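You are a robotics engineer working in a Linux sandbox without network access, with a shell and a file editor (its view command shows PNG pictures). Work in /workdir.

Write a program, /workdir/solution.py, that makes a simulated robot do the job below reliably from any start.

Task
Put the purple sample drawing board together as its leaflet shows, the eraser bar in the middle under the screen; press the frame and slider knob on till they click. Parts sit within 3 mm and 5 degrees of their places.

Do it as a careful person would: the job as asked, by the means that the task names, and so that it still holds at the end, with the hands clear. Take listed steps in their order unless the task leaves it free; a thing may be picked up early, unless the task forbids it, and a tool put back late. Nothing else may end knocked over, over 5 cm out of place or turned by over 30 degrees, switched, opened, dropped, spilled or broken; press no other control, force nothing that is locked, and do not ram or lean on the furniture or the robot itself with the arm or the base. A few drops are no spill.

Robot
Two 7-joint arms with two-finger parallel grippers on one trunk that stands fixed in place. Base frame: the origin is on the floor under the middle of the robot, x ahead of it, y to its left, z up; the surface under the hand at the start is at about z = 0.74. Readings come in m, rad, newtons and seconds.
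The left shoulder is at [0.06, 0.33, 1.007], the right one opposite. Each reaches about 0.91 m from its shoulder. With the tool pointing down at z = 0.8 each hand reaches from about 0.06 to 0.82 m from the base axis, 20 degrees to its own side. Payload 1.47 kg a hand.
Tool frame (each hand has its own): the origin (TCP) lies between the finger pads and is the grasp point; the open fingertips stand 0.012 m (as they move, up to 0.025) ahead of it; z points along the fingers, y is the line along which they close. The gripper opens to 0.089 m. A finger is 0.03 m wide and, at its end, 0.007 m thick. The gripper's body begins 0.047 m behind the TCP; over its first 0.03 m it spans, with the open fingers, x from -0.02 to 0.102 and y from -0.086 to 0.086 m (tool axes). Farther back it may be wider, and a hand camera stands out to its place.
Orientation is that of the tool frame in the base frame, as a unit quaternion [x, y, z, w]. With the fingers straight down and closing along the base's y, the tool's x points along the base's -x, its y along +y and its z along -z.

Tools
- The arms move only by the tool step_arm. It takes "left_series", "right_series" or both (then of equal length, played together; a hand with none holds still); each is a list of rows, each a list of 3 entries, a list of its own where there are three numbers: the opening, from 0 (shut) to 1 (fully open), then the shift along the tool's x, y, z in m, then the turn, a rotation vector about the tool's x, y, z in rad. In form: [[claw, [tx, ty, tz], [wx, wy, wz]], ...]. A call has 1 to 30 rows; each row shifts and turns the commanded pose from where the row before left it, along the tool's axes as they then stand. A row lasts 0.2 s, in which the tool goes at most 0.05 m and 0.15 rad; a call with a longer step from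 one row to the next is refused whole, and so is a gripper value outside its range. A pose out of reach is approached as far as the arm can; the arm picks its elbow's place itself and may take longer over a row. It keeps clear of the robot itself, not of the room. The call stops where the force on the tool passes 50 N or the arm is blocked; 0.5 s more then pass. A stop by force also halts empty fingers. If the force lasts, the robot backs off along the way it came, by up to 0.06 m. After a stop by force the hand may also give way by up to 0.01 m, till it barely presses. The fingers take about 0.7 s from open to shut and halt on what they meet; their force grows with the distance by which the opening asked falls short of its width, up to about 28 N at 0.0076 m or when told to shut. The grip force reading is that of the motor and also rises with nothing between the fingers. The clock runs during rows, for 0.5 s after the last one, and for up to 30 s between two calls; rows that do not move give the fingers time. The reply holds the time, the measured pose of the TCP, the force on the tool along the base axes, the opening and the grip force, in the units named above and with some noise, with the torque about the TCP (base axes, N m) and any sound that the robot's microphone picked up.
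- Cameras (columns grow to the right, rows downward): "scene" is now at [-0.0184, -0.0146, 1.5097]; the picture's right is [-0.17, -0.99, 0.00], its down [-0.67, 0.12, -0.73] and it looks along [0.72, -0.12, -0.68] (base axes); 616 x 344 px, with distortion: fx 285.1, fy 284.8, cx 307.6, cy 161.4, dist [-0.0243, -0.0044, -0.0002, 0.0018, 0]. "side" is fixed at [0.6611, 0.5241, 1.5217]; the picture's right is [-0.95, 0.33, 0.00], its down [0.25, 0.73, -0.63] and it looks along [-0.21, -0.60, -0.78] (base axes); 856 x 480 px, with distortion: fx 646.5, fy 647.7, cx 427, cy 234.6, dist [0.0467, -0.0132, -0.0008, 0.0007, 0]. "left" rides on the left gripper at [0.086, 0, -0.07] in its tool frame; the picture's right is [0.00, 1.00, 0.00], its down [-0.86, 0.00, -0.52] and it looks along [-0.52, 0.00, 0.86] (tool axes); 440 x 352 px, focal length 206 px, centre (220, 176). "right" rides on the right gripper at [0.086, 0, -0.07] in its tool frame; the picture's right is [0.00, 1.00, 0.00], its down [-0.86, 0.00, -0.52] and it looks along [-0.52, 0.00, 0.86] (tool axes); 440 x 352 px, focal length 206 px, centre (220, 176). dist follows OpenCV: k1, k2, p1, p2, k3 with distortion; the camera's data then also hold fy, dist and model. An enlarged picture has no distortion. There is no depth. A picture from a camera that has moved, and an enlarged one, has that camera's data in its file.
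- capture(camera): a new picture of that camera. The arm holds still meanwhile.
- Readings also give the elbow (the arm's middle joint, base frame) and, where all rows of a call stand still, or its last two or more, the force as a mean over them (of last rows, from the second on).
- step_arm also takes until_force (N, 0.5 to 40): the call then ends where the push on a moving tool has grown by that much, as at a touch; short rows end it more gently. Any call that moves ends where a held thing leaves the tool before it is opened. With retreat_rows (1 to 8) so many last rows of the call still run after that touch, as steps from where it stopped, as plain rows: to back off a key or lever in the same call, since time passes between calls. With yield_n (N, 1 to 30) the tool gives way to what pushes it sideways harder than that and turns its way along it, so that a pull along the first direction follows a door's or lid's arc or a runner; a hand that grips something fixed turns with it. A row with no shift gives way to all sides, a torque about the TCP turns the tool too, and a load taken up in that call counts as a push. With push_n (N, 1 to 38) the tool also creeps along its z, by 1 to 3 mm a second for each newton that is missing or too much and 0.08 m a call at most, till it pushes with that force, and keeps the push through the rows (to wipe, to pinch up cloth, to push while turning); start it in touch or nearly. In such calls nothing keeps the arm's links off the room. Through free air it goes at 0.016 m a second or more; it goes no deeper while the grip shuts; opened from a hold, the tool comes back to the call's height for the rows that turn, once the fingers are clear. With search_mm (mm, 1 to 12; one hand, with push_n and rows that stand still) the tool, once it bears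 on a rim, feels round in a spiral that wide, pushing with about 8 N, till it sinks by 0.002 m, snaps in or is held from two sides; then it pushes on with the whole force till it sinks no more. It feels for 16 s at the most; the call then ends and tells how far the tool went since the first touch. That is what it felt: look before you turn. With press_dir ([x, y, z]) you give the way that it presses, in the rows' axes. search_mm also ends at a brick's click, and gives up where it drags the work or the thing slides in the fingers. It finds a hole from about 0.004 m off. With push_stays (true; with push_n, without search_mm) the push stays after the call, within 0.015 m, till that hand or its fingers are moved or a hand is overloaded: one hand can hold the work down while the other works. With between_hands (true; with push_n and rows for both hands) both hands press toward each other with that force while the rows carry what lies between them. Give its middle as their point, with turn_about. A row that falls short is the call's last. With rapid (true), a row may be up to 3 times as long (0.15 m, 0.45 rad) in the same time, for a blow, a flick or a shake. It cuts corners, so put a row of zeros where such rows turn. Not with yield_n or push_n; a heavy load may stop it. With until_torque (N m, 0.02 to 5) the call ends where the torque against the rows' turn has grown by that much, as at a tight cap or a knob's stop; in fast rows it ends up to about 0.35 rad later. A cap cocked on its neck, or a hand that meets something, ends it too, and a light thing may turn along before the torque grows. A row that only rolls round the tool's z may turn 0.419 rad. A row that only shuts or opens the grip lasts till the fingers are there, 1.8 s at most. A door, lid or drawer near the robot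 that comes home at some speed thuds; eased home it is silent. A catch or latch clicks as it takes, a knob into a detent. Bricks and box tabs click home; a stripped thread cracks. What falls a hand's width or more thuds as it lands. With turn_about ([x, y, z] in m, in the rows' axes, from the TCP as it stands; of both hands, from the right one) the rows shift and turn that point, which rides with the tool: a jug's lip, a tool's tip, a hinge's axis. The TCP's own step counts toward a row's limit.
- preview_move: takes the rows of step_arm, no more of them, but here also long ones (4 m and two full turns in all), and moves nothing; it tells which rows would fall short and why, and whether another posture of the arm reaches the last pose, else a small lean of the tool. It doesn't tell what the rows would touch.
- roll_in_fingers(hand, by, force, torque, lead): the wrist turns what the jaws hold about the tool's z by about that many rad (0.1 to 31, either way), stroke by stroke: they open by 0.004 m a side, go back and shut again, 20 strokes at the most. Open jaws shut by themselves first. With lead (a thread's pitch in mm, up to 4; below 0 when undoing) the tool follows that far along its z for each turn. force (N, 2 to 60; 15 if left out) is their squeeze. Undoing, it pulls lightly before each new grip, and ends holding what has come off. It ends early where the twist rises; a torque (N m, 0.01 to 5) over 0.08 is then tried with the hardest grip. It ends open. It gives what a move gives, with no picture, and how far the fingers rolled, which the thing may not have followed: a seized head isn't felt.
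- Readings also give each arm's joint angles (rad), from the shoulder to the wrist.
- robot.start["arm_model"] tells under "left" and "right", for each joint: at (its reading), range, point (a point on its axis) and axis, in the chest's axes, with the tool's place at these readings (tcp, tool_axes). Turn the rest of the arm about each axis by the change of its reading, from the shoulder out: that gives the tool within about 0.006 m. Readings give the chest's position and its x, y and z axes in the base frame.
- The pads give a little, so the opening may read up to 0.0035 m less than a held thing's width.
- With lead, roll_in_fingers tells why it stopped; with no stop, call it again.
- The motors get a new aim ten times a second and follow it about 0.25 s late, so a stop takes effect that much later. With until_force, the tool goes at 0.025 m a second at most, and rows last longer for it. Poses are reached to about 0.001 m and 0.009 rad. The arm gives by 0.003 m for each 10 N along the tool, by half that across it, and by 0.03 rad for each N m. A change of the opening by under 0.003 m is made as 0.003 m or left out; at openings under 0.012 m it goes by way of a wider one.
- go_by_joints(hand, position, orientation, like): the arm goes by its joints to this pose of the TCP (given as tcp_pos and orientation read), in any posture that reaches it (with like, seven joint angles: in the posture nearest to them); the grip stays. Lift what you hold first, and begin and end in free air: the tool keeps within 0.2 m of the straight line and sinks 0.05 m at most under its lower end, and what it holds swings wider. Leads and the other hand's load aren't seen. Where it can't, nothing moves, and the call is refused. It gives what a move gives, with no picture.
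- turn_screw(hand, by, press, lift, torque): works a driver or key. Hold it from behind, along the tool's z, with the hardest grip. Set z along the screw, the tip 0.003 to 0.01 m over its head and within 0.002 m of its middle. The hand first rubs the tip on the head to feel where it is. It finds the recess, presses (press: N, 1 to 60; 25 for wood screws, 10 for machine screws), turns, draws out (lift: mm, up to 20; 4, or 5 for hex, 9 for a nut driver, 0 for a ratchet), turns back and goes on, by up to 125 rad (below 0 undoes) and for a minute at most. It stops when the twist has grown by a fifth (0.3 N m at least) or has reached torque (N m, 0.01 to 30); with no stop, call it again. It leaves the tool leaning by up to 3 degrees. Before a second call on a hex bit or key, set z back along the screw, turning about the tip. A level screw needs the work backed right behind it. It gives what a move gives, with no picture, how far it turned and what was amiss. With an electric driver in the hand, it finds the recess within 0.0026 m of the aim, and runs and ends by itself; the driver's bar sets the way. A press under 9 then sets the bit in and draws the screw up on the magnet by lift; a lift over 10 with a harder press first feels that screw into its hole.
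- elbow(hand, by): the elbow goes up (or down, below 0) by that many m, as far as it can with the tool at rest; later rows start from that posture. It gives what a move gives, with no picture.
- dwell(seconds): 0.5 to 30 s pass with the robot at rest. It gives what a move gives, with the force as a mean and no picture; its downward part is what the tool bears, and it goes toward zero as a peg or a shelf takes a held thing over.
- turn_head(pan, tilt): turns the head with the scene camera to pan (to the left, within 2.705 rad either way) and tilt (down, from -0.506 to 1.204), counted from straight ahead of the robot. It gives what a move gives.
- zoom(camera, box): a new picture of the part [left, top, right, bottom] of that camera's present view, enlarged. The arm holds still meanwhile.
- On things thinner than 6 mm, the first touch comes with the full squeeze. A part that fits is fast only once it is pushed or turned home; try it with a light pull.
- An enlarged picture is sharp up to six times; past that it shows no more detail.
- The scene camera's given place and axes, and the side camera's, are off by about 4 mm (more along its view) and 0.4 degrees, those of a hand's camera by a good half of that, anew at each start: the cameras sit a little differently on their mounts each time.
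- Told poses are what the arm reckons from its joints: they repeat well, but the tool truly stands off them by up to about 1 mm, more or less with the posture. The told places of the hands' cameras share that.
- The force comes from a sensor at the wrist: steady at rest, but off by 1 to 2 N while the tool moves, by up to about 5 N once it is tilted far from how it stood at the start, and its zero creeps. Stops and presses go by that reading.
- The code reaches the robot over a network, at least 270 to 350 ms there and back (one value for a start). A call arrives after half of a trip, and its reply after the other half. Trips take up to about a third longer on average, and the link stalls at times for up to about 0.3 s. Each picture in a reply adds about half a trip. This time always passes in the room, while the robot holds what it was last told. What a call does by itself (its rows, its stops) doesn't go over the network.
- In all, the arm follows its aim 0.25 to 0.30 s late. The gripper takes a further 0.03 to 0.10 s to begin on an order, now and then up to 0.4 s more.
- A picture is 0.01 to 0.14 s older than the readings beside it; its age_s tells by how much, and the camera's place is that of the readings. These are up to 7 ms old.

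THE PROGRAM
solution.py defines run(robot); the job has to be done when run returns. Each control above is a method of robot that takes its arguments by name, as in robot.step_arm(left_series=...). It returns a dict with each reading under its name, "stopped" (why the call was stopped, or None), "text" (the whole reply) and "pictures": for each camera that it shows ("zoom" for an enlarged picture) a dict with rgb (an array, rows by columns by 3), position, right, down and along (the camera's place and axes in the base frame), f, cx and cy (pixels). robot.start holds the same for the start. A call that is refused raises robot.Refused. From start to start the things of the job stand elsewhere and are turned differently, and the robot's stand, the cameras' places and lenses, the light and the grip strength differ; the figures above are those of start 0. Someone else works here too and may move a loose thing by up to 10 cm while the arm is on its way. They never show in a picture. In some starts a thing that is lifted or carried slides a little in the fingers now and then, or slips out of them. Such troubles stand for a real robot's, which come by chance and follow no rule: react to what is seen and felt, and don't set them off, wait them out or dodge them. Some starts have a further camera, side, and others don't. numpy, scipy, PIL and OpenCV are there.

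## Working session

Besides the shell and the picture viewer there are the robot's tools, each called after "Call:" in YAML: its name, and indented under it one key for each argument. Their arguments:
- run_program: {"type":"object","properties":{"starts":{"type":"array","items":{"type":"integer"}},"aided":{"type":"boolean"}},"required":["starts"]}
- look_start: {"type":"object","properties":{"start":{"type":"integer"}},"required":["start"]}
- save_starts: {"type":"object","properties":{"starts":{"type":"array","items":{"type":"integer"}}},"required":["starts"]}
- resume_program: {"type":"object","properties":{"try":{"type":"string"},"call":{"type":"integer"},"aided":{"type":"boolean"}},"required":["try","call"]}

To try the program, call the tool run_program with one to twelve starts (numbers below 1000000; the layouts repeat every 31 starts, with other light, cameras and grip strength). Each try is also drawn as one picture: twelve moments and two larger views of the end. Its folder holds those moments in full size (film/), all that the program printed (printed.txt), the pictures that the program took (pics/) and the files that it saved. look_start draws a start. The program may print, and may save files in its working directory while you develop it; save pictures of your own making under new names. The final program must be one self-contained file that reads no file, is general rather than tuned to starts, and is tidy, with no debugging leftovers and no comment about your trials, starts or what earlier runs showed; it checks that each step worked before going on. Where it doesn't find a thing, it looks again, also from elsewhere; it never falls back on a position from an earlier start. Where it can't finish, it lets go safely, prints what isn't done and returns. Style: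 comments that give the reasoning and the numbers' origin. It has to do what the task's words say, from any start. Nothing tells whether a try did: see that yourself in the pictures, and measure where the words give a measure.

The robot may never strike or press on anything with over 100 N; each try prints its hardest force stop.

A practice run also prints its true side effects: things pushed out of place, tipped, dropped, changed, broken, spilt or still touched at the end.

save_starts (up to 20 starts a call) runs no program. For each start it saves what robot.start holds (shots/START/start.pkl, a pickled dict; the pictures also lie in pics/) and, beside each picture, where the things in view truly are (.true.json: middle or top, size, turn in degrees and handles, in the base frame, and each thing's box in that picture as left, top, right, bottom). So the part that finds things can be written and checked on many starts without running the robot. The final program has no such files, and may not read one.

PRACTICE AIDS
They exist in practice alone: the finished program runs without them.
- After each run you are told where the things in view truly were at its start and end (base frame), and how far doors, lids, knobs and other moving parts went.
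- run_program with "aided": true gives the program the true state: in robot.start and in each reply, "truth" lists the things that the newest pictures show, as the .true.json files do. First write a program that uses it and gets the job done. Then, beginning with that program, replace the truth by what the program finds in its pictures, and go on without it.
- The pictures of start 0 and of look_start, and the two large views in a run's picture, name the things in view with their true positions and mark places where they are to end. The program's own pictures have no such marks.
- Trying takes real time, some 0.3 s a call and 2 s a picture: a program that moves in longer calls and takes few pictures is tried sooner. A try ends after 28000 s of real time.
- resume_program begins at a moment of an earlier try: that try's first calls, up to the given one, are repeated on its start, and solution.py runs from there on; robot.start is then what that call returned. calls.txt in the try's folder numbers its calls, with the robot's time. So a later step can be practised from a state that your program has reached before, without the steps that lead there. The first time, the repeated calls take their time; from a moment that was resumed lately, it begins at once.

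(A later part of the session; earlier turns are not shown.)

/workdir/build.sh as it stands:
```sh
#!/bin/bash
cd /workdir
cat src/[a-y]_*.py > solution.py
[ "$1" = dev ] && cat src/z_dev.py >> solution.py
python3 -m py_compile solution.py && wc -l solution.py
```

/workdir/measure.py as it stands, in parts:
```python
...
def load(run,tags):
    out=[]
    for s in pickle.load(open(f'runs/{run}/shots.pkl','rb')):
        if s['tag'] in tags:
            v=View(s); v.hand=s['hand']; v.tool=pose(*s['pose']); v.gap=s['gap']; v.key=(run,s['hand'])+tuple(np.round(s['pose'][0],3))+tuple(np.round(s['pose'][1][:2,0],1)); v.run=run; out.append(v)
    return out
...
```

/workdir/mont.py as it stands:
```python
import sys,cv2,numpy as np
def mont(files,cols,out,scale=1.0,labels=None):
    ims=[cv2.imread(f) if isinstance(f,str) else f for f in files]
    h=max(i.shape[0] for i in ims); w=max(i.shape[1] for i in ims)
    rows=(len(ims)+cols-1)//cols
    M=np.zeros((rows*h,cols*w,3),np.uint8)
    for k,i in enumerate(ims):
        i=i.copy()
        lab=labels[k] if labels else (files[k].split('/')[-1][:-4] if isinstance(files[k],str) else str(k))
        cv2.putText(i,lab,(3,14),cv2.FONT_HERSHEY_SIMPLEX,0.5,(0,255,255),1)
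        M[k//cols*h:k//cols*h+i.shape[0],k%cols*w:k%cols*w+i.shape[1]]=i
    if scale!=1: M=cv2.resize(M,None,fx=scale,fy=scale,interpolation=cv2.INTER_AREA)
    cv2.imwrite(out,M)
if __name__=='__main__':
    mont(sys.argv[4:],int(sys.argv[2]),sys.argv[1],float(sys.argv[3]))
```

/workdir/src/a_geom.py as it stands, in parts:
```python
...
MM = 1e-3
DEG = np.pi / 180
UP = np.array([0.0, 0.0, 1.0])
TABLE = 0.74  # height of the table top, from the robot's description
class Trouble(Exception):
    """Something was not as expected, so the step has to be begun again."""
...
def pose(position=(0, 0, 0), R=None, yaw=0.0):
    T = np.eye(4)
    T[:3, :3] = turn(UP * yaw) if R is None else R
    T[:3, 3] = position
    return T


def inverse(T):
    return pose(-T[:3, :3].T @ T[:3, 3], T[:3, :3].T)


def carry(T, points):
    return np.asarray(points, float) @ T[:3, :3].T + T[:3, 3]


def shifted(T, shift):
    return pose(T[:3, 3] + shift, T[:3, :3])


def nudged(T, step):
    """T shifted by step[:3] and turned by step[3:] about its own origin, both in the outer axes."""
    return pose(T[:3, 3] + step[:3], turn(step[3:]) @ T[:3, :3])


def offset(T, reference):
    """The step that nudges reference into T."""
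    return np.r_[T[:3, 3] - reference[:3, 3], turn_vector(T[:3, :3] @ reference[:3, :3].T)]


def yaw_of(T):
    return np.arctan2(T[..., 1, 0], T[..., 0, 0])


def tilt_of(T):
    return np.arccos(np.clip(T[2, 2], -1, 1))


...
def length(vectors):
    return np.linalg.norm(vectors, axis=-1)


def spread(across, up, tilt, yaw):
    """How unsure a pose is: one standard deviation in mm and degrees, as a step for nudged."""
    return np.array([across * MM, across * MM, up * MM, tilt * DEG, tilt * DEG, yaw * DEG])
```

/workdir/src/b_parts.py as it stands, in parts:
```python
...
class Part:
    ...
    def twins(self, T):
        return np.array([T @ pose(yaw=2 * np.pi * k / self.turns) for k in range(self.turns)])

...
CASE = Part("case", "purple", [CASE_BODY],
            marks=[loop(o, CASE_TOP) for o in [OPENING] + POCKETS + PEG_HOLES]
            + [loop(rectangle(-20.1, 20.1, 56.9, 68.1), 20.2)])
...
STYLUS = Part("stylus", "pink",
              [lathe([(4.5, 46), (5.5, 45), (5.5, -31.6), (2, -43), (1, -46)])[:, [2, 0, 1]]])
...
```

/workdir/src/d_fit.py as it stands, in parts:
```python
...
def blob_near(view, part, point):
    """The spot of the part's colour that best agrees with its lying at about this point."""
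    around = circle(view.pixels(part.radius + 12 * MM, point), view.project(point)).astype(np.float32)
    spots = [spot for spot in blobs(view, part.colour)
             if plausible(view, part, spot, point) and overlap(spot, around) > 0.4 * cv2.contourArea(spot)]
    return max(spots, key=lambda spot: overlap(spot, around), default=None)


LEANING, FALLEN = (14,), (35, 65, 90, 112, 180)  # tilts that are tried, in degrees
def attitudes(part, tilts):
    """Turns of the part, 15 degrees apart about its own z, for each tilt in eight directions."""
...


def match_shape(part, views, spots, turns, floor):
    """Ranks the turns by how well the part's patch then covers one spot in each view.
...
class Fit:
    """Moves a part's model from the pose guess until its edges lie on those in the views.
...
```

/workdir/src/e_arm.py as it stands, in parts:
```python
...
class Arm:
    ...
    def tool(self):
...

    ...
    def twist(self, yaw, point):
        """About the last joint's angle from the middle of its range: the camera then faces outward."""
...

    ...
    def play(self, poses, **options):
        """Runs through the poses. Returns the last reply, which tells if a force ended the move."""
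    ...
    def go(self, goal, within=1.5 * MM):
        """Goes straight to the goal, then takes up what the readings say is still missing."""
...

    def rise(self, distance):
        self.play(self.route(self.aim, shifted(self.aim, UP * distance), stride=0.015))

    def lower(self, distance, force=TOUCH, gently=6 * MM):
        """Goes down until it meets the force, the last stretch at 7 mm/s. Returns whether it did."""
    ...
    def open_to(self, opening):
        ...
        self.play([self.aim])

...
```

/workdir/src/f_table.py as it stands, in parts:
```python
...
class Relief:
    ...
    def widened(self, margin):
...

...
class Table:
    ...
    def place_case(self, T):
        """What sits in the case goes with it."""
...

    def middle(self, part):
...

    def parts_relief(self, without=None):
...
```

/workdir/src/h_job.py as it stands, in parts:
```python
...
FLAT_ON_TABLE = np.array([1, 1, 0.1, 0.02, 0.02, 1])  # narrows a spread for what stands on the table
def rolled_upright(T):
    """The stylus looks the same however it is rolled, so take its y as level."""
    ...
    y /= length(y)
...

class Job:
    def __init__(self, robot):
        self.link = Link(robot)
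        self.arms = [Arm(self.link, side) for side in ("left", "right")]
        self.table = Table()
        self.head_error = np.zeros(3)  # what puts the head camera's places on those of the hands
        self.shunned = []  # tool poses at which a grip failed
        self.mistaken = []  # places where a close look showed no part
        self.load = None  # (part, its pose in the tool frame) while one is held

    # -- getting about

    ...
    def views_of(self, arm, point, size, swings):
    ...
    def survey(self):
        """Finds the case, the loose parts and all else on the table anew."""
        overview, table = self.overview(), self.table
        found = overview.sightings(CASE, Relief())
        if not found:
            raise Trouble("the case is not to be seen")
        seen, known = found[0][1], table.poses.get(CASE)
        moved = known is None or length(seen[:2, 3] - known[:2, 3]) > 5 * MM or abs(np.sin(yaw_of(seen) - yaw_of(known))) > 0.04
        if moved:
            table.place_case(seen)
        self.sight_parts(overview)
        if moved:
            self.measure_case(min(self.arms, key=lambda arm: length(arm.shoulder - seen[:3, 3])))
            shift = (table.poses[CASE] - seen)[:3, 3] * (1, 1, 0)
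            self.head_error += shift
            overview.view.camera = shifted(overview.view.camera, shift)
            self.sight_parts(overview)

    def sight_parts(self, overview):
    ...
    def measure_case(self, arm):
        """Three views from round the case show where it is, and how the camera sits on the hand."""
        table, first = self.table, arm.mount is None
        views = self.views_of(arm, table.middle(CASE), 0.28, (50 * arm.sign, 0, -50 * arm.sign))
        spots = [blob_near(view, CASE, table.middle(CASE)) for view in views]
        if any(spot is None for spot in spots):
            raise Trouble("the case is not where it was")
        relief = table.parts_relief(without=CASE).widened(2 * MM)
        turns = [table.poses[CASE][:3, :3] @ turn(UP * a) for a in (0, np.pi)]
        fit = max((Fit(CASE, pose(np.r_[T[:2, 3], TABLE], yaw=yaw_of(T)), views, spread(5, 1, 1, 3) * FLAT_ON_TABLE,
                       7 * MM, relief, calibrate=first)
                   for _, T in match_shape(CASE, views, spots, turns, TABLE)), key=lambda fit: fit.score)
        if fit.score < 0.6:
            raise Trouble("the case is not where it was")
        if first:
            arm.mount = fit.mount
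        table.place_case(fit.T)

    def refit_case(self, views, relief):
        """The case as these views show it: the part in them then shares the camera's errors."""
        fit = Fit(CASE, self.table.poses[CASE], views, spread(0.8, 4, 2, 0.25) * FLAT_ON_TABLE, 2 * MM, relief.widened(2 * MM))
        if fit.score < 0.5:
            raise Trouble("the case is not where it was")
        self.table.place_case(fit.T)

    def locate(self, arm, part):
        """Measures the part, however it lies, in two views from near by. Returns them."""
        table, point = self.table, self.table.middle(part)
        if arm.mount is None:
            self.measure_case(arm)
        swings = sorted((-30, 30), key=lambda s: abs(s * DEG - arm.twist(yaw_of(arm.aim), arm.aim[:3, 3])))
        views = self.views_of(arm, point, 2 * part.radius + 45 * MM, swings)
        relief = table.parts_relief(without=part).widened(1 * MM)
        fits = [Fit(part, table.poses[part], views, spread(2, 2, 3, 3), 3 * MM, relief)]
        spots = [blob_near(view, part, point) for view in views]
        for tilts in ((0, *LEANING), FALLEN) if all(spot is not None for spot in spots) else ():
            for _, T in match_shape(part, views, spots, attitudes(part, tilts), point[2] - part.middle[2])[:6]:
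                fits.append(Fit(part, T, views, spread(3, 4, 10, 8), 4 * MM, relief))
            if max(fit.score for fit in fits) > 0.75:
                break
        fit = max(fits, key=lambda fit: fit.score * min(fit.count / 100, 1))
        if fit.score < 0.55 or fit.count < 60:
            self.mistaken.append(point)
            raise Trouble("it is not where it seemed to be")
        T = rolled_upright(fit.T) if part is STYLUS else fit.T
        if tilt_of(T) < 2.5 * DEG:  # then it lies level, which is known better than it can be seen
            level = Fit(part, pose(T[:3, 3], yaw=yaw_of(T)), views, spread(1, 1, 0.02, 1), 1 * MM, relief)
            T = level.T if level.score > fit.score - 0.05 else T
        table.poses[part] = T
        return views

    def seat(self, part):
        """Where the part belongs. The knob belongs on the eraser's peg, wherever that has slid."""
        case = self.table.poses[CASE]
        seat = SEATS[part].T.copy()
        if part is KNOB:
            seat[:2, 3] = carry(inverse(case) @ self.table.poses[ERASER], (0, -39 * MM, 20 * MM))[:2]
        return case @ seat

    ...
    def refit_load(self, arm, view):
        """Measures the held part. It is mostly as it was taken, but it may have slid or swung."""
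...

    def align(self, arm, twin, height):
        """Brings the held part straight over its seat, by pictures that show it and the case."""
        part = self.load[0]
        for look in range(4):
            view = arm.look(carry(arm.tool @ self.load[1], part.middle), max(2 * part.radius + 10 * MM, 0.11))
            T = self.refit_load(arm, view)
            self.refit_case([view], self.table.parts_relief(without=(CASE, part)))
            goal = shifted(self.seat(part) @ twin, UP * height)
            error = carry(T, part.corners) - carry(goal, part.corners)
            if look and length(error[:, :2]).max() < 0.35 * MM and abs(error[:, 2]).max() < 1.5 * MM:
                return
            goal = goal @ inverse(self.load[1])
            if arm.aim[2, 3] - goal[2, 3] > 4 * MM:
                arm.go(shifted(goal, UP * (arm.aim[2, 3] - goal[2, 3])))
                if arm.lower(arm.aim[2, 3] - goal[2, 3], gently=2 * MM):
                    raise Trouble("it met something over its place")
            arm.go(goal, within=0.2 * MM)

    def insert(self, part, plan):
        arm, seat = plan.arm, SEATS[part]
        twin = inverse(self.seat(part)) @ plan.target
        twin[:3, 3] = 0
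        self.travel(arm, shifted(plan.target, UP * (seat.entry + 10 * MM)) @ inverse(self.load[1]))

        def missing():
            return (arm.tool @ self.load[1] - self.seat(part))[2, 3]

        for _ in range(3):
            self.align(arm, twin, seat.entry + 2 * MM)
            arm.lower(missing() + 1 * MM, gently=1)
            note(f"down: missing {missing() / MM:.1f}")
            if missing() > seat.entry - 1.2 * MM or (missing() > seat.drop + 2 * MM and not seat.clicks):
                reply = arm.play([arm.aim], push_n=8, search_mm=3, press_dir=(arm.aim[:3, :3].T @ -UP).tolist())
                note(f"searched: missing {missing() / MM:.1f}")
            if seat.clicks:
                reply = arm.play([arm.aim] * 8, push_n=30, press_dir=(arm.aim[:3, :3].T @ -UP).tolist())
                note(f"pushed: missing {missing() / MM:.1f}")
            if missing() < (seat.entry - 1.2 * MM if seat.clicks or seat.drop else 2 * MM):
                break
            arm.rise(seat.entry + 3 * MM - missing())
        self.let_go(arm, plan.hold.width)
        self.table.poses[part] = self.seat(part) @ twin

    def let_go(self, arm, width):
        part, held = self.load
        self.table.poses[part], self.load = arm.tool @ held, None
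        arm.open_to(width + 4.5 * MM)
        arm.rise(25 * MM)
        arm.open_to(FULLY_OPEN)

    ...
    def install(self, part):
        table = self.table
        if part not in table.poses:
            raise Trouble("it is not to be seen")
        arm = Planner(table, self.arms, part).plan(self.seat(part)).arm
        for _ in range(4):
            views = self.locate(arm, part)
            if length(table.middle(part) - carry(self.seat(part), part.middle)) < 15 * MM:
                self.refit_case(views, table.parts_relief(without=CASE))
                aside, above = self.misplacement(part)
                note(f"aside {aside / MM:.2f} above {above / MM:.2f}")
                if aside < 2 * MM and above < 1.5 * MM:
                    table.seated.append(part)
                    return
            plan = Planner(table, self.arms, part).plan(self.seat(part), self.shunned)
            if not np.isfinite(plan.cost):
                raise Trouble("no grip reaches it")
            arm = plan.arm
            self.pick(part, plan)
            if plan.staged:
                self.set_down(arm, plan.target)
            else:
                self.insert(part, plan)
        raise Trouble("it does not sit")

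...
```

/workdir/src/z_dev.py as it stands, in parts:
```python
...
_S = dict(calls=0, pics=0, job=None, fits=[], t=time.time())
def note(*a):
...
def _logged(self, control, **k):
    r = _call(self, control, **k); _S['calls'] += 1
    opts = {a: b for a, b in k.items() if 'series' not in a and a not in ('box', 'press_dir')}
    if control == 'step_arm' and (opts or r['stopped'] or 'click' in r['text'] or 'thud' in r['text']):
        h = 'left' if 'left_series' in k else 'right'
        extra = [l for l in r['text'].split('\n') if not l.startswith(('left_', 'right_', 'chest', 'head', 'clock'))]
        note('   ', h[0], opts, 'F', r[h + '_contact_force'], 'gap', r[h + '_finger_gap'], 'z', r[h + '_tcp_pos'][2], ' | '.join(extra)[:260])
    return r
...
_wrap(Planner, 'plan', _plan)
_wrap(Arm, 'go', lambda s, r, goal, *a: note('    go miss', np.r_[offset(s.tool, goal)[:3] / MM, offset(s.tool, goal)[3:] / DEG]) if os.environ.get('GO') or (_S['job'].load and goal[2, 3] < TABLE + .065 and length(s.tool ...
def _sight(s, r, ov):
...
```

View /workdir/tmp/m.jpg

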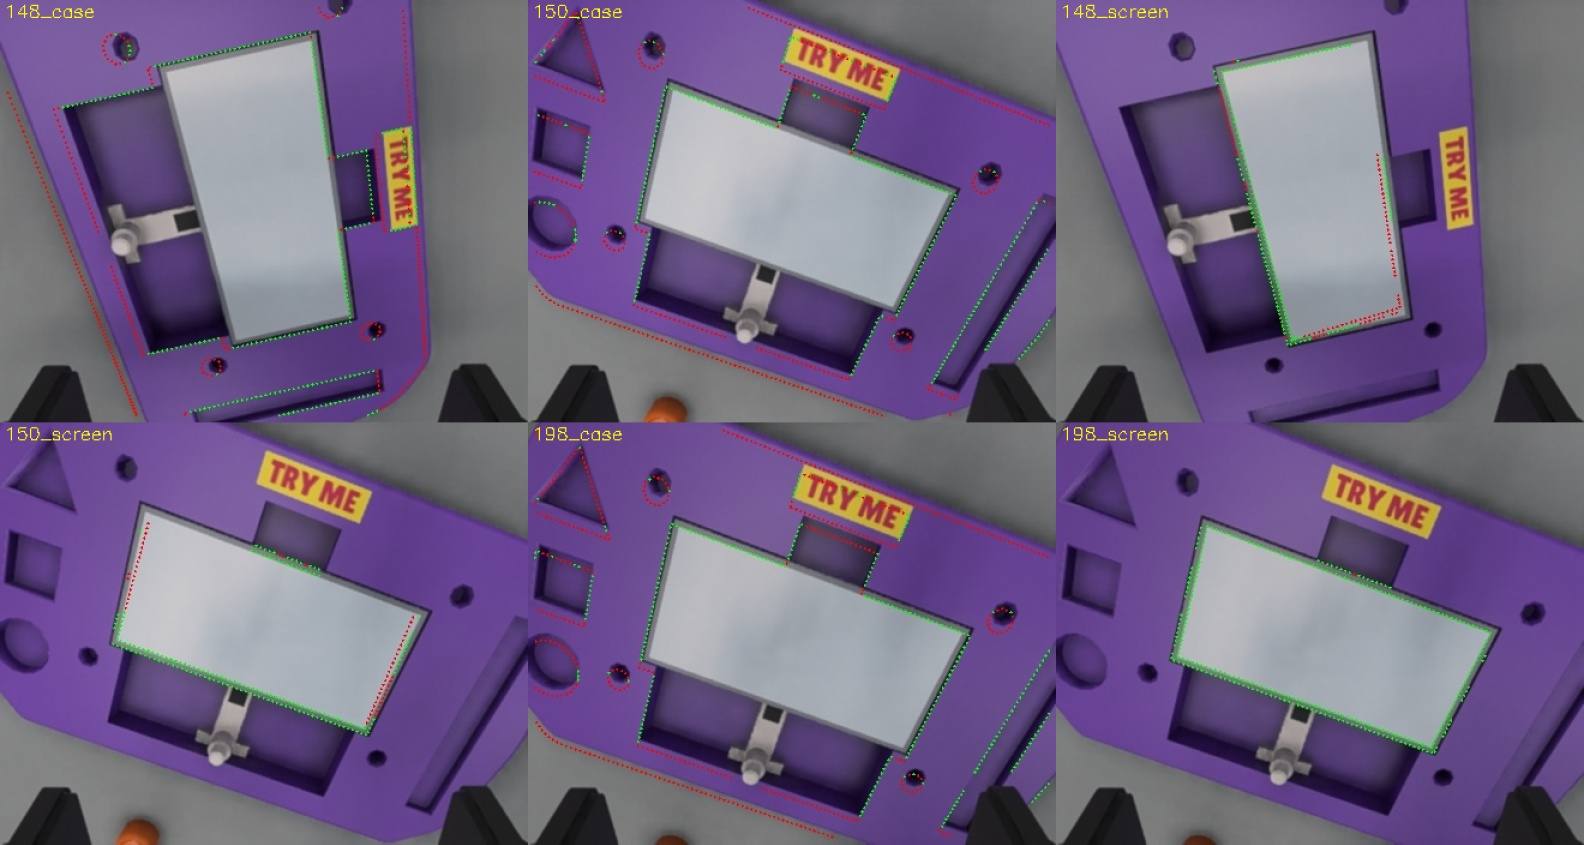

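```bash
cd /workdir && python3 - <<'EOF'
import re
p='src/h_job.py'; s=open(p).read()
old=s[s.index("    def refit_case(self"):s.index("    def seat(self, part):")]
new='''    def refit_case(self, views, relief):
        """The case as these views show it: the part in them then shares the camera's errors.

        The case is light, so a finger or a part that rubs on it may have pushed it along.
        """
        relief, best = relief.widened(2 * MM), None
        for across, yaw, reach in (0.8, 0.25, 2), (3, 1.5, 6), (6, 3, 12):
            fit = Fit(CASE, self.table.poses[CASE], views, spread(across, 4, 2, yaw) * FLAT_ON_TABLE, reach * MM, relief)
            best = fit if best is None or fit.score > best.score + 0.03 else best
            if best.score > 0.88:
                break
        if best.score < 0.65:
            self.case_measured = False
            raise Trouble("the case is not where it was")
        self.table.place_case(best.T)

    def near_seat(self, part):
        return length(self.table.middle(part) - carry(self.seat(part), part.middle)) < 20 * MM

    def locate(self, arm, part):
        """Measures the part, however it lies, in two views from near by."""
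        table, point = self.table, self.table.middle(part)
        if arm.mount is None:
            self.measure_case(arm)
        swings = sorted((-30, 30), key=lambda s: abs(s * DEG - arm.twist(yaw_of(arm.aim), arm.aim[:3, 3])))
        views = self.views_of(arm, point, max(2 * part.radius + 45 * MM, 0.13 * self.near_seat(part)), swings)
        guesses = [table.poses[part]]
        if self.near_seat(part):
            self.refit_case(views, table.parts_relief(without=CASE))
            guesses.append(min(part.twins(self.seat(part)), key=lambda T: length(offset(T, guesses[0])[3:])))
        relief = table.parts_relief(without=part).widened(1 * MM)
        fits = [Fit(part, T, views, spread(2, 2, 3, 3), 3 * MM, relief) for T in guesses]
        spots = [blob_near(view, part, point) for view in views]
        for tilts in ((0, *LEANING), FALLEN) if all(spot is not None for spot in spots) else ():
            for _, T in match_shape(part, views, spots, attitudes(part, tilts), point[2] - part.middle[2])[:6]:
                fits.append(Fit(part, T, views, spread(3, 4, 10, 8), 4 * MM, relief))
            if max(fit.score for fit in fits) > 0.85:
                break
        # A pose that hides most of the part is easy to fit, so it is the found edges that count.
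        most = max(fit.count * fit.score for fit in fits)
        fit = max(fits, key=lambda fit: fit.score * min(fit.count * fit.score / (0.8 * most + 1), 1))
        if fit.score < 0.55 or fit.count < 60:
            self.mistaken.append(point)
            raise Trouble("it is not where it seemed to be")
        T = rolled_upright(fit.T) if part is STYLUS else fit.T
        if tilt_of(T) < 2.5 * DEG:  # then it lies level, which is known better than it can be seen
            level = Fit(part, pose(T[:3, 3], yaw=yaw_of(T)), views, spread(1, 1, 0.02, 1), 1 * MM, relief)
            T = level.T if level.score > fit.score - 0.05 else T
        table.poses[part] = T

'''
s=s.replace(old,new)
s=s.replace('''            views = self.locate(arm, part)
            if length(table.middle(part) - carry(self.seat(part), part.middle)) < 15 * MM:
                self.refit_case(views, table.parts_relief(without=CASE))
''','''            self.locate(arm, part)
            if self.near_seat(part):
''')
s=s.replace('''        self.load = None  # (part, its pose in the tool frame) while one is held
''','''        self.load = None  # (part, its pose in the tool frame) while one is held
        self.case_measured = False
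''')
s=s.replace('''        if moved:
            table.place_case(seen)
        self.sight_parts(overview)
        if moved:
''','''        if moved:
            table.place_case(seen)
        self.sight_parts(overview)
        if moved or not self.case_measured:
''')
s=s.replace('''        table.place_case(fit.T)

    def refit_case''','''        table.place_case(fit.T)
        self.case_measured = True

    def refit_case''')
old=s[s.index("    def align(self"):s.index("    def insert(self")]
new='''    def align(self, arm, twin, height):
        """Brings the held part straight over its seat, by pictures that show it and the case."""
        part = self.load[0]
        for look in range(3):
            view = arm.look(carry(arm.tool @ self.load[1], part.middle), max(2 * part.radius + 10 * MM, 0.11))
            T = self.refit_load(arm, view)
            self.refit_case([view], self.table.parts_relief(without=(CASE, part)))
            goal = shifted(self.seat(part) @ twin, UP * height)
            error = carry(T, part.corners) - carry(goal, part.corners)
            note(f"align {look}: {length(error[:, :2]).max() / MM:.2f} {abs(error[:, 2]).max() / MM:.2f}")
            close = length(error[:, :2]).max() < 1.5 * MM and abs(error[:, 2]).max() < 2 * MM
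            goal = goal @ inverse(self.load[1])
            if arm.aim[2, 3] - goal[2, 3] > 4 * MM:
                arm.go(shifted(goal, UP * (arm.aim[2, 3] - goal[2, 3])))
                if arm.lower(arm.aim[2, 3] - goal[2, 3], gently=2 * MM):
                    raise Trouble("it met something over its place")
            arm.settle(goal, carry(self.load[1], part.corners))
            if close:
                return

'''
s=s.replace(old,new)
s=s.replace('''        self.table.poses[part], self.load = arm.tool @ held, None
        arm.open_to(width + 4.5 * MM)
''','''        self.table.poses[part], self.load = arm.tool @ held, None
        arm.rise(0.7 * MM)  # fingers that bear on the case would drag it along as they open
        arm.open_to(width + 4.5 * MM)
''')
open(p,'w').write(s)

p='src/e_arm.py'; s=open(p).read()
s=s.replace('''    def rise(self, distance):''','''    def settle(self, goal, points):
        """Corrects the tool until these points of its frame are straight over their goals.

        The joints move in steps that are worth about 0.5 mm, so it takes some luck and patience.
        """
        for tolerance in np.linspace(0.25, 0.5, 7) * MM:
            error = carry(self.tool, points) - carry(goal, points)
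            note("      settle", np.r_[offset(self.tool, goal)[:3] / MM, offset(self.tool, goal)[3:] / DEG], round(abs(error[:, :2]).max() / MM, 2))
            if abs(error[:, :2]).max() < tolerance and abs(error[:, 2]).max() < 1.2 * MM:
                return
            self.play([nudged(self.aim, 0.7 * offset(goal, self.tool))])

    def rise(self, distance):''')
open(p,'w').write(s)
p='src/z_dev.py'; s=open(p).read()
s=s.replace("if os.environ.get('GO') or (_S['job'].load and goal[2, 3] < TABLE + .065 and length(s.tool[:2,3]-_S['job'].table.poses[CASE][:2,3])<.13) else None","if os.environ.get('GO') else None")
s=s.replace("""if not l.startswith(('left_', 'right_', 'chest', 'head', 'clock'))]""","""if not l.startswith(('left_', 'right_', 'chest', 'head', 'clock', 'left joints', 'right joints'))]""")
s=s.replace("' | '.join(extra)[:260])","' | '.join(extra).replace('; the commanded pose is now the measured one', '').replace('the force on the tool changed by as much as was asked', 'touch')[:360])")
open(p,'w').write(s)
EOF
./build.sh dev
```

```text
1490 solution.py
```

Call:
run_program:
  starts: [2]

```text
start 2: the program ran to its end; ended at 1491 s after 1013 calls; force stops 0; side effects: none; picture: runs/014_start2/film.png
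truly, at the start (base frame, m): drawing board case middle [0.549, -0.037, 0.75], turned -177.0 degrees; eraser bar middle [0.645, 0.1, 0.752], turned -89.0 degrees; screen panel middle [0.692, 0.221, 0.76], turned -101.0 degrees; round shape stamp middle [0.723, -0.089, 0.751], turned 68.0 degrees; square shape stamp middle [0.71, -0.021, 0.751], turned 44.0 degrees; triangle shape stamp middle [0.721, 0.054, 0.751], turned -29.0 degrees; drawing stylus middle [0.534, 0.253, 0.761], turned -101.0 degrees; screen frame middle [0.677, -0.221, 0.748], turned -128.0 degrees; slider knob middle [0.567, 0.093, 0.747], turned -160.0 degrees; capital a sign letter middle [0.575, 0.395, 0.765], turned 170.0 degrees; capital h sign letter middle [0.66, 0.37, 0.765], turned -82.0 degrees; capital b sign letter middle [0.645, 0.445, 0.765], turned -110.0 degrees; capital h sign letter middle [0.56, 0.48, 0.765], turned -78.0 degrees; parts rest middle [0.624, 0.235, 0.75], turned -101.0 degrees; capital p sign letter middle [0.73, 0.435, 0.765], turned -165.0 degrees; capital t sign letter middle [0.555, 0.57, 0.765], turned -125.0 degrees
truly, at the end (base frame, m): drawing board case middle [0.628, -0.023, 0.75], turned -179.0 degrees; eraser bar middle [0.615, -0.01, 0.757], turned 179.0 degrees; screen panel middle [0.628, -0.031, 0.756], turned 1.0 degrees; round shape stamp middle [0.723, 0.015, 0.764], turned 23.0 degrees; square shape stamp middle [0.724, -0.02, 0.764], turned 1.0 degrees; triangle shape stamp middle [0.728, -0.052, 0.764], turned -59.0 degrees; drawing stylus middle [0.534, 0.253, 0.761], turned -101.0 degrees; screen frame middle [0.628, -0.031, 0.762], turned -179.0 degrees; slider knob middle [0.567, 0.093, 0.747], turned -160.0 degrees; pink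 birthday box left front ear middle [0.318, -0.603, 0.741], turned to -0.0 degrees (shut 90.0, open 0.0); pink birthday box left side middle [0.41, -0.603, 0.741], turned to -0.0 degrees (shut 90.0, open 0.0); ring case middle [0.44, -0.495, 0.753], turned -80.0 degrees; pink birthday box front wall middle [0.318, -0.71, 0.741], turned to -0.0 degrees (shut 90.0, open 0.0); pink birthday box wall top middle [0.289, -0.71, 0.741], turned to -0.0 degrees (shut 90.0, open 0.0); pink birthday box inner wall middle [0.261, -0.71, 0.741], turned to -0.0 degrees (shut 90.0, open 0.0); pink birthday box middle [0.41, -0.71, 0.741], turned -90.0 degrees
truly, parts that move: pink birthday box left front ear turns from 90 (shut) to 0 (open) degrees: -0 at the start, -0 to -0 on the way, -0 at the end; pink birthday box left side turns from 90 (shut) to 0 (open) degrees: -0 at the start, -0 to -0 on the way, -0 at the end; pink birthday box front wall turns from 90 (shut) to 0 (open) degrees: -0 at the start, -0 to -0 on the way, -0 at the end; pink birthday box wall top turns from 90 (shut) to 0 (open) degrees: -0 at the start, -0 to -0 on the way, -0 at the end; pink birthday box inner wall turns from 90 (shut) to 0 (open) degrees: -0 at the start, -0 to -0 on the way, -0 at the end
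round stamp: it is no longer where it was
round stamp: it is no longer where it was
frame: stopped in row 6 (right hand): the held thing left the tool; the commanded pose is now the measured one
frame: it does not sit
frame: it does not sit
frame: it does not sit
frame: it does not sit
frame: it does not sit
Not in place: frame, knob, stylus.
```

```bash
cd /workdir && grep -v "settle" runs/014_start2/log.txt | cut -c1-230 | awk 'NR>12' | head -170
```

```text
[25]   plan left hold 1 pitch 0 cost 0.0 staged False
[25] pick eraser bar  t=54
[30]     fit 27 eraser bar [0.86] 292 d [ 0.16 -0.46  0.03  0.01 -0.02 -0.07] z -0.1 tilt 0.0
[31]     l {'until_force': 4} F [-0.1, 0.2, -0.1] gap 0.0213 z 0.7657 
[34] insert eraser bar  t=67
[37]     fit 37 eraser bar [0.86 0.95 0.95 0.52] 179 d [-0.25 -1.29  1.04 -0.03 -0.09 -0.11] z 30.3 tilt 0.3
[37]     fit 37 case [0.97] 184 d [ 0.02 -0.08 -0.02 -0.   -0.   -0.  ] z -0.0 tilt 0.0
[37] align 0: 1.90 8.39
[39]     l {'until_force': 4} F [0.2, 0.5, -0.4] gap 0.012 z 0.7871 
[43]     fit 43 eraser bar [0.89 0.85 0.84 0.76] 179 d [-0.1  -0.29 -0.22  0.07  0.01 -0.09] z 22.2 tilt 0.2
[43]     fit 43 case [0.98] 215 d [-0.15 -0.07  0.1  -0.   -0.   -0.06] z 0.1 tilt 0.0
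[43] align 1: 0.45 0.23
[51]     l {'until_force': 4} F [-0.7, 0.8, 2.8] gap 0.012 z 0.771 
[51] down: missing 0.5
[55] locate left eraser bar t=96
[61]     fit 58 case [0.98] 944 d [ 1.65  0.94  0.09  0.01 -0.01 -0.08] z 0.2 tilt 0.0
[61]     fit 58 eraser bar [0.94 0.94 0.92 0.64 0.94 0.64 0.64 0.94 0.94] 505 d [ 0.97  0.72 -0.59  0.01  0.   -0.22] z 4.7 tilt 0.0
[61] aside 0.85 above -0.68
[61] install screen t=103
[61]   plan left hold 0 pitch 0 cost 1.5 staged False
[61] locate left screen t=103
[65]     fit 63 screen [0.86 0.   1.   0.44 0.32 0.42 0.   0.86] 3 d [ -0.97  -6.39 -29.57   0.45 -13.63  -3.73] z -13.6 tilt 13.9
[65]   plan left hold 0 pitch 0 cost 1.6 staged False
[65] pick screen  t=110
[69]     fit 67 screen [1.] 386 d [-0.05 -1.56  0.42  0.07  0.01 -0.05] z 15.7 tilt 0.1
[70]     l {'until_force': 4} F [0.0, 0.2, 0.3] gap 0.0669 z 0.779 
[73] insert screen  t=124
[77]     fit 77 screen [0.95 0.98 0.72 0.7 ] 334 d [-0.9  -0.88 -0.04  0.14  0.09  0.12] z 29.6 tilt 0.4
[77]     fit 77 case [0.99] 262 d [ 0.06 -0.13  0.14  0.   -0.   -0.06] z 0.3 tilt 0.0
[77] align 0: 1.54 7.68
[79]     l {'until_force': 4} F [-0.2, 0.7, -0.5] gap 0.0579 z 0.7853 
[87]     fit 87 screen [0.91 0.92 0.92 0.75] 330 d [ 0.24 -0.31  0.22  0.27  0.02  0.12] z 21.7 tilt 0.2
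[87]     fit 87 case [1.] 223 d [ 0.11  0.21 -0.14  0.01 -0.    0.02] z 0.2 tilt 0.0
[87] align 1: 0.89 0.62
[90]     l {'until_force': 4} F [0.2, 0.4, 0.2] gap 0.0579 z 0.7814 stopped in row 6 (left hand): touch; the commanded pose now lies on the row's line, as far along as the tool got
[90] down: missing 5.9
[94] locate left screen t=151
[98]     fit 96 case [0.96] 1267 d [ 0.18  0.65 -0.07  0.01 -0.02  0.04] z 0.1 tilt 0.0
[98]     fit 96 screen [1.   1.   0.9  0.7  1.   0.67 0.44 0.54 1.  ] 611 d [   0.24    0.69   -0.87   -0.29   -0.17 -179.89] z 11.3 tilt 0.2
[98] aside 0.12 above -0.66
[98] install triangle stamp t=156
[98]   plan left hold 0 pitch 8 cost 0.9 staged False
[98] locate left triangle stamp t=156
[102]     fit 100 triangle stamp [0.98 0.98 0.99 0.99 0.99 0.99 0.98 0.98] 313 d [-0.61 -2.37  1.3   0.03  0.34 -0.17] z 1.3 tilt 0.3
[102]   plan left hold 0 pitch 8 cost 0.9 staged False
[102] pick triangle stamp  t=163
[106]     fit 104 triangle stamp [0.99] 229 d [ 0.58 -0.48 -0.09  0.04 -0.08 -0.01] z 1.2 tilt 0.1
[107]     l {'until_force': 4} F [0.1, 1.0, -0.3] gap 0.0216 z 0.778 
[110] insert triangle stamp  t=176
[113]     fit 113 triangle stamp [0.63 1.   0.98 0.24] 45 d [-0.8   0.07 -0.11  3.01  0.74 -1.35] z 29.8 tilt 3.2
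[113]     fit 113 case [0.8  0.83 0.83] 156 d [-0.31  0.57 -0.12  0.   -0.   -0.05] z -0.0 tilt 0.0
[113] align 0: 2.22 8.23
[115]     l {'until_force': 4} F [-0.1, 0.8, 0.0] gap 0.0123 z 0.7978 
[120]     fit 120 triangle stamp [1.   1.   1.   0.93] 44 d [ 0.19  0.07  0.01 -0.05 -0.01  0.07] z 22.2 tilt 0.4
[120]     fit 120 case [0.78 0.78 0.63] 134 d [ 0.12 -0.04 -0.06 -0.   -0.   -0.03] z 0.0 tilt 0.0
[120] align 1: 0.20 0.29
[121]     l {'until_force': 4} F [0.0, 0.7, 0.5] gap 0.0123 z 0.7908 stopped in row 8 (left hand): touch; the commanded pose now lies on the row's line, as far along as the tool got
[121] down: missing 1.3
[125] locate left triangle stamp t=195
[129]     fit 127 case [0.84 0.83 0.82] 619 d [ 0.24 -0.4  -0.14  0.01  0.    0.15] z -0.1 tilt 0.0
[129]     fit 127 triangle stamp [0.89 0.89 0.88 0.77 0.83 0.88 0.86 0.87 0.85] 194 d [-0.15 -0.35 -1.   -1.69 -0.51  0.32] z 12.0 tilt 1.7
[129] aside 0.52 above -0.90
[129] install square stamp t=200
[129]   plan right hold 0 pitch 8 cost 1.2 staged False
[129] locate right square stamp t=200
[135]     fit 133 square stamp [0.92 0.92 0.92 0.92 0.92 0.92 0.82 0.89] 339 d [-2.02 -1.59 -0.76 -0.39  1.39 -1.05] z -0.8 tilt 1.4
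[135]   plan right hold 0 pitch 8 cost 0.9 staged False
[135] pick square stamp  t=215
[139]     fit 138 square stamp [0.86] 251 d [ 0.09 -0.3   0.2   0.03  0.01  0.12] z -0.6 tilt 0.0
[140]     r {'until_force': 4} F [-0.5, -0.3, 0.1] gap 0.0216 z 0.7758 
[146] insert square stamp  t=232
[149]     fit 149 square stamp [0.51 0.81 0.77 0.71] 53 d [ 0.54 -0.4   0.    0.5   1.39  0.07] z 30.5 tilt 1.4
[149]     fit 149 case [0.8 0.8 0.8] 294 d [ 0.09  0.23  0.31  0.   -0.   -0.11] z 0.2 tilt 0.0
[149] align 0: 1.25 8.64
[151]     r {'until_force': 4} F [-0.5, 0.5, 0.3] gap 0.0123 z 0.8001 
[158]     fit 158 square stamp [0.78 0.8  0.73 0.68] 54 d [ 0.37 -0.24  0.16  0.05 -0.33  0.1 ] z 22.0 tilt 0.6
[158]     fit 158 case [0.75 0.75 0.75] 224 d [ 0.19 -0.13  0.07  0.   -0.   -0.06] z 0.2 tilt 0.1
[158] align 1: 0.24 0.60
[159]     r {'until_force': 4} F [-0.5, 0.3, 0.5] gap 0.0123 z 0.7908 
[159] down: missing -0.7
[163] locate right square stamp t=256
[168]     fit 165 case [0.85 0.84 0.83] 722 d [ 0.15 -0.2  -0.1   0.01  0.   -0.01] z 0.1 tilt 0.1
[168]     fit 165 square stamp [0.97 0.97 0.97 0.96 0.81 0.98 0.92 0.98 0.96] 204 d [ 0.27  0.03 -0.35  2.11  1.29 -0.38] z 12.9 tilt 2.5
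[168] aside 0.32 above -0.25
[168] install round stamp t=261
[168]   plan right hold 0 pitch 8 cost 0.9 staged False
[168] locate right round stamp t=261
[173]     fit 171 round stamp [0.95 0.95 0.95 0.95 0.95 0.9  0.9  0.95] 314 d [-2.39 -0.62  0.02  0.51 -0.38  0.07] z -0.1 tilt 0.6
[173]   plan right hold 0 pitch 8 cost 0.9 staged False
[173] pick round stamp  t=271
[175] TROUBLE pick it is no longer where it was
[175]     fit 175 round stamp [0.] 238 d [0. 0. 0. 0. 0. 0.] z -0.1 tilt 0.0
[175] recover t=277
[175] survey t=277
[183]   sighted {'cas': (551, -35, 10, 0), 'era': (549, -23, 16, 0), 'scr': (551, -43, 14, 0), 'tri': (644, -62, 23, 0), 'squ': (647, -29, 23, 0), 'rou': (730, -16, 10, 0), 'fra': (680, -222, 8, 1), 'kno': (565, 94, 7, 0), 'sty': 
[183] install round stamp t=285
[183]   plan right hold 0 pitch 8 cost 2.0 staged False
[183] locate right round stamp t=285
[188]     fit 186 round stamp [0.97 0.96 0.96 0.97 0.88 0.9  0.91 0.96] 314 d [-2.1  -1.52 -0.17  0.63 -0.31  0.26] z -0.3 tilt 0.7
[188]   plan right hold 0 pitch 8 cost 1.6 staged False
[188] pick round stamp  t=300
[194]     fit 190 round stamp [0.94] 235 d [ 0.07 -0.21  0.03  0.08 -0.09  0.11] z -0.3 tilt 0.1
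[195]     r {'until_force': 4} F [-0.2, 0.1, 0.3] gap 0.0216 z 0.7765 
[198] insert round stamp  t=318
[202]     fit 202 round stamp [0.67 0.71 0.73 0.68] 41 d [-0.62  0.26 -2.68 -0.94 -3.55 -0.03] z 27.2 tilt 3.7
[202]     fit 202 case [0.78 0.79 0.63] 149 d [-0.06  0.19 -0.02 -0.   -0.   -0.1 ] z 0.1 tilt 0.1
[202] align 0: 0.43 7.66
[204]     r {'until_force': 4} F [0.0, 0.2, 0.4] gap 0.0123 z 0.7993 
[207]     fit 207 round stamp [0.66 0.66 0.55 0.5 ] 44 d [-0.01  0.13  0.05 -0.01 -0.04 -0.  ] z 21.8 tilt 0.4
[207]     fit 207 case [0.72 0.64 0.62] 116 d [ 0.01 -0.17  0.04 -0.   -0.    0.01] z 0.2 tilt 0.1
[207] align 1: 0.34 0.54
[213]     r {'until_force': 4} F [-0.3, 0.1, 0.3] gap 0.0123 z 0.7899 
[213] down: missing -0.6
[217] locate right round stamp t=342
[221]     fit 219 case [0.89] 413 d [-0.02 -0.04 -0.09  0.    0.   -0.01] z 0.1 tilt 0.1
[221]     fit 219 round stamp [0.89 0.89 0.86 0.92 0.91 0.91 0.8  0.89] 179 d [-0.64 -2.07  1.22 -9.19  5.35 41.46] z 14.5 tilt 10.3
[221] aside 2.10 above 1.31
[221]   plan left hold 0 pitch 0 cost 0.3 staged False
[221] pick round stamp  t=346
[224] TROUBLE pick it is no longer where it was
[224]     fit 224 round stamp [0.37] 195 d [ 0.25 -0.42 -0.    0.01  0.   -0.08] z 14.5 tilt 10.3
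[224] recover t=359
[224] survey t=359
[232]   sighted {'cas': (551, -35, 10, 0), 'era': (549, -23, 16, 0), 'scr': (551, -43, 14, 0), 'tri': (644, -62, 23, 0), 'squ': (647, -29, 23, 0), 'rou': (640, 5, 31, 0), 'fra': (680, -222, 8, 1), 'kno': (565, 94, 7, 0), 'sty': (5
[232] install round stamp t=367
[232]   plan left hold 0 pitch 0 cost 0.3 staged False
[232] locate left round stamp t=367
[236]     fit 234 case [0.91] 546 d [ 0.12 -0.2   0.03  0.01 -0.    0.14] z 0.1 tilt 0.1
[236]     fit 234 round stamp [0.15 0.89 0.84 0.89 0.86 0.64 0.87 0.87] 175 d [ 4.02 -2.24 -5.54 -5.25  6.4   1.17] z 14.5 tilt 8.2
[236] aside 1.90 above 1.28
[236] install frame t=381
[236]   plan right hold 2 pitch 0 cost 0.3 staged False
[236] locate right frame t=381
[241]     fit 239 frame [0.92 0.92 0.92 0.92 0.92 0.92 0.92 0.92] 920 d [-4.59  1.47 -0.33  0.28  1.03 -0.77] z -0.0 tilt 0.0
[241]   plan right hold 2 pitch 0 cost 0.0 staged False
[241] pick frame  t=393
[245]     fit 243 frame [0.9] 436 d [ 0.25 -0.23  0.12  0.03 -0.01  0.  ] z 0.1 tilt 0.0
[246]     r {'until_force': 4} F [-0.3, 0.0, 0.1] gap 0.0309 z 0.7743 
[250] insert frame  t=408
[252]     r {} F [-0.2, 0.2, -0.1] gap 0.0 z 0.8197 stopped in row 6 (right hand): the held thing left the tool
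[252] TROUBLE go stopped in row 6 (right hand): the held thing left the tool; the commanded pose is now the measured one
[252] recover t=412
[255] survey t=416
[263]   sighted {'cas': (551, -36, 10, 0), 'era': (549, -23, 16, 0), 'scr': (551, -44, 14, 0), 'tri': (645, -62, 23, 0), 'squ': (647, -29, 23, 0), 'rou': (645, 4, 25, 8), 'fra': (627, -156, 24, 13), 'kno': (565, 94, 7, 0), 'sty': 
[263] install frame t=422
[263]   plan right hold 2 pitch 0 cost 0.3 staged False
[263] locate right frame t=422
[267]     fit 265 frame [0.49 0.93 0.93 0.93 0.93 0.2  0.93] 899 d [  6.02  -1.58 -10.55  -5.87   9.61  -7.94] z 6.4 tilt 9.9
[267]   plan right hold 2 pitch 0 cost 0.0 staged False
[267] pick frame  t=433
[272]     fit 270 frame [0.89] 454 d [-0.09 -0.16  0.33 -0.04 -0.03 -0.09] z 6.7 tilt 9.9
[273]     r {'until_force': 4} F [0.5, 0.3, -0.4] gap 0.0315 z 0.7726 
[279] insert frame  t=451
[283]     fit 283 frame [0.9  0.89 0.9  0.9 ] 339 d [ 0.16 -0.88 -0.71  0.41  0.03 -0.05] z 29.6 tilt 0.4
[283]     fit 283 case [1.] 118 d [ 0.11  0.15  0.13  0.    0.   -0.12] z 0.2 tilt 0.1
[283] align 0: 2.59 8.30
[285]     r {'until_force': 4} F [0.1, 0.4, -0.3] gap 0.0219 z 0.7957 
[293]     fit 293 frame [0.86 0.85 0.85 0.84] 342 d [ 0.14 -0.17  0.14  0.21  0.01  0.03] z 22.5 tilt 0.4
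[293]     fit 293 case [1.] 154 d [ 0.12  0.07  0.03  0.   -0.   -0.03] z 0.3 tilt 0.1
[293] align 1: 0.57 0.86
[300]     r {'until_force': 4} F [-0.4, 0.0, 0.7] gap 0.0219 z 0.788 stopped in row 9 (right hand): touch; the commanded pose now lies on the row's line, as far along as the tool got
[300] down: missing 2.1
[301]     r {'push_n': 30} F [-8.2, -3.8, 28.6] gap 0.0219 z 0.7863 
[301] pushed: missing 0.2
[305] locate right frame t=488
[310]     fit 308 case [0.68 0.96] 780 d [ 3.26  2.49 -0.07  0.    0.    0.17] z 0.2 tilt 0.1
[310]     fit 308 frame [0.96 0.96 0.96 0.96 0.96 0.96 0.96 0.96 0.95] 951 d [3.49 2.17 2.06 0.08 0.14 0.19] z 14.3 tilt 0.2
[310] aside 0.43 above 2.25
[310]   plan right hold 2 pitch 0 cost 0.0 staged False
[310] pick frame  t=493
```

```bash
cd /workdir && grep -v "settle" runs/014_start2/log.txt | cut -c1-200 | awk 'NR>182' | grep -E "push|aside|TROUBLE|case|down|search" | grep -v "fit.*case \[0.9\|fit.*case \[1" | head -70; grep settle runs/014_start2/log.txt | head -40 | cut -c1-100; python3 mont.py tmp/m.jpg 4 0.9 runs/014_start2/ov/{113_tri*,120_case*,149_sq*,158_case*,207_round*,207_case*,219_round*,221_round*,293_frame*,308_frame*,310_frame*,310_case*}
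```

```text
[332] down: missing 2.6
[333]     r {'push_n': 30} F [-7.1, -3.9, 30.4] gap 0.0219 z 0.787 
[333] pushed: missing 1.0
[342]     fit 340 case [0.55 0.96] 773 d [3.87 2.57 0.   0.   0.   0.12] z 0.1 tilt 0.1
[342] aside 0.49 above 2.28
[373] down: missing 6.0
[374]     r {'push_n': 30} F [-8.5, -4.1, 29.6] gap 0.0219 z 0.7867 
[374] pushed: missing 1.0
[384]     fit 381 case [0.56 0.95] 779 d [4.7  2.29 0.12 0.   0.   0.04] z 0.2 tilt 0.1
[384] aside 0.43 above 2.35
[411] down: missing 2.5
[412]     r {'push_n': 30} F [-7.8, -4.2, 29.4] gap 0.0219 z 0.7875 
[412] pushed: missing 0.8
[416] TROUBLE install it does not sit
[424] measure_case right t=649
[434] aside 0.35 above 2.19
[461] down: missing 2.6
[462]     r {'push_n': 30} F [-8.5, -5.1, 30.2] gap 0.0219 z 0.7875 
[462] pushed: missing 0.9
[471]     fit 469 case [0.65 0.95] 771 d [ 3.86  2.26 -0.04  0.   -0.    0.13] z 0.1 tilt 0.0
[471] aside 0.37 above 2.19
[492] down: missing 2.0
[493]     r {'push_n': 30} F [-7.3, -3.8, 29.6] gap 0.0219 z 0.787 
[493] pushed: missing 0.6
[503] aside 0.39 above 2.16
[532] down: missing 5.3
[533]     r {'push_n': 30} F [-9.3, -5.0, 29.9] gap 0.0219 z 0.7868 
[533] pushed: missing 0.7
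[542] aside 0.71 above 2.21
[564] down: missing 2.5
[565]     r {'push_n': 30} F [-7.4, -3.4, 28.7] gap 0.0219 z 0.7868 
[565] pushed: missing 1.1
[569] TROUBLE install it does not sit
[577] measure_case right t=864
[587] aside 0.44 above 2.16
[615] down: missing 1.8
[616]     r {'push_n': 30} F [-9.0, -3.4, 29.1] gap 0.0219 z 0.786 
[616] pushed: missing 0.0
[625]     fit 623 case [0.56 0.95] 767 d [ 3.82  1.62  0.04  0.    0.   -0.51] z 0.1 tilt 0.0
[625] aside 0.37 above 2.15
[648] down: missing 2.5
[649]     r {'push_n': 30} F [-7.7, -3.8, 30.0] gap 0.0219 z 0.7871 
[649] pushed: missing 1.0
[658]     fit 656 case [0.56 0.95] 803 d [ 4.41  1.9   0.44  0.    0.   -0.8 ] z 0.2 tilt 0.0
[658] aside 0.55 above 2.42
[677] down: missing 2.6
[678]     r {'push_n': 30} F [-9.1, -4.2, 29.2] gap 0.0219 z 0.787 
[678] pushed: missing 0.9
[687]     fit 685 case [0.33 0.95] 779 d [ 3.91  2.87  0.06  0.01 -0.    0.22] z 0.2 tilt 0.0
[687] aside 0.42 above 2.22
[714] down: missing 2.5
[715]     r {'push_n': 30} F [-9.4, -3.4, 30.3] gap 0.0219 z 0.7866 
[715] pushed: missing 0.7
[719] TROUBLE install it does not sit
[731] aside 0.48 above 2.33
[757] down: missing 2.2
[758]     l {'push_n': 30} F [-9.1, 6.8, 30.7] gap 0.0219 z 0.7871 
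[758] pushed: missing 0.3
[767] aside 0.25 above 2.24
[787] down: missing 2.3
[788]     l {'push_n': 30} F [-8.8, 6.4, 30.0] gap 0.0219 z 0.7871 
[788] pushed: missing -0.1
[797]     fit 795 case [0.89] 788 d [ 2.82 -0.98 -0.26  0.01 -0.01  0.06] z 0.4 tilt 0.1
[797] aside 0.32 above 2.27
[817] down: missing 2.4
[818]     l {'push_n': 30} F [-6.7, 6.5, 30.2] gap 0.0219 z 0.7869 
[818] pushed: missing 0.4
[827] aside 0.42 above 2.35
[861] down: missing 2.0
[862]     l {'push_n': 30} F [-8.6, 6.8, 29.7] gap 0.0219 z 0.7874 
[39]       settle [-1.08  0.01  0.08 -0.05 -0.29 -0.26] 1.18
[40]       settle [ 0.52  0.81 -0.42 -0.06  0.19 -0.34] 0.89
[41]       settle [ 0.22 -0.19  0.58 -0.06  0.19  0.23] 0.34
[42]       settle [ 0.12 -0.09  0.48 -0.06  0.19  0.23] 0.24
[43]       settle [ 0.17 -0.34  0.16  0.01  0.21  0.2 ] 0.39
[44]       settle [-0.53 -0.14 -0.74  0.03 -0.28 -0.04] 0.5
[45]       settle [-0.53 -0.14 -0.74  0.02 -0.28 -0.37] 0.73
[46]       settle [ 0.57 -0.04 -0.04  0.01  0.21  0.2 ] 0.66
[47]       settle [0.37 0.06 0.06 0.01 0.21 0.2 ] 0.46
[48]       settle [-0.73 -0.14 -0.04  0.11 -0.36 -0.29] 0.84
[49]       settle [ 0.67 -0.24  0.26  0.01  0.21  0.2 ] 0.76
[79]       settle [-0.11  0.39 -0.45  0.1   0.23 -0.16] 0.61
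[80]       settle [-0.21  0.59 -0.65  0.22  0.23 -0.16] 0.85
[81]       settle [-0.11 -0.01  0.35  0.11 -0.23  0.3 ] 0.35
[82]       settle [-0.41 -0.51  0.15 -0.36  0.21 -0.16] 0.82
[83]       settle [ 0.79  0.49 -0.35  0.23 -0.23 -0.27] 1.03
[84]       settle [-0.71  0.09 -0.25  0.1   0.23  0.3 ] 0.97
[85]       settle [-0.31 -0.71  0.85 -0.23 -0.13  0.07] 0.88
[87]       settle [ 0.79  0.34 -0.56 -0.04  0.04  0.05] 0.81
[88]       settle [-0.01 -1.16  0.94 -0.04 -0.08  0.05] 1.23
[89]       settle [-0.01  0.04  0.34 -0.04 -0.08  0.05] 0.09
[115]       settle [-0.13 -0.34 -0.72 -0.06 -0.08 -0.23] 0.46
[116]       settle [-0.13 -0.34 -0.52 -0.06 -0.08 -0.23] 0.46
[117]       settle [-0.03 -0.34  0.28 -0.14 -0.14  0.28] 0.47
[118]       settle [-0.23  0.86  0.08 -0.14 -0.14  0.28] 0.88
[119]       settle [-0.13 -0.44  0.18  0.39 -0.19 -0.2 ] 0.38
[120]       settle [-0.07 -0.26  0.23  0.35 -0.2  -0.1 ] 0.19
[151]       settle [-0.13  0.28 -0.33  0.13 -0.15  0.24] 0.45
[152]       settle [-0.13  0.28  1.07  0.17 -0.16 -0.22] 0.38
[153]       settle [ 0.17 -0.92 -0.13  0.17 -0.16 -0.22] 0.94
[154]       settle [-0.13  0.68 -0.33 -0.4   0.37  0.31] 0.65
[155]       settle [ 0.07  0.38 -0.23  0.16 -0.27 -0.33] 0.48
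[156]       settle [-0.13 -0.72  0.67  0.18  0.31  0.24] 0.65
[157]       settle [-0.13  0.18 -0.43 -0.34 -0.22  0.2 ] 0.14
[158]       settle [-0.13  0.23 -0.56 -0.35 -0.18  0.32] 0.23
[204]       settle [-0.02 -0.24 -0.16 -0.17 -0.01  0.23] 0.35
[205]       settle [-0.32  0.06 -0.56 -0.16  0.11  0.23] 0.42
[206]       settle [-0.12 -0.24 -0.46  0.33  0.06 -0.2 ] 0.21
[207]       settle [-0.15  0.07 -0.47  0.32  0.02 -0.21] 0.28
[208]       settle [-0.35  0.27  0.33 -0.15 -0.04 -0.24] 0.38
```

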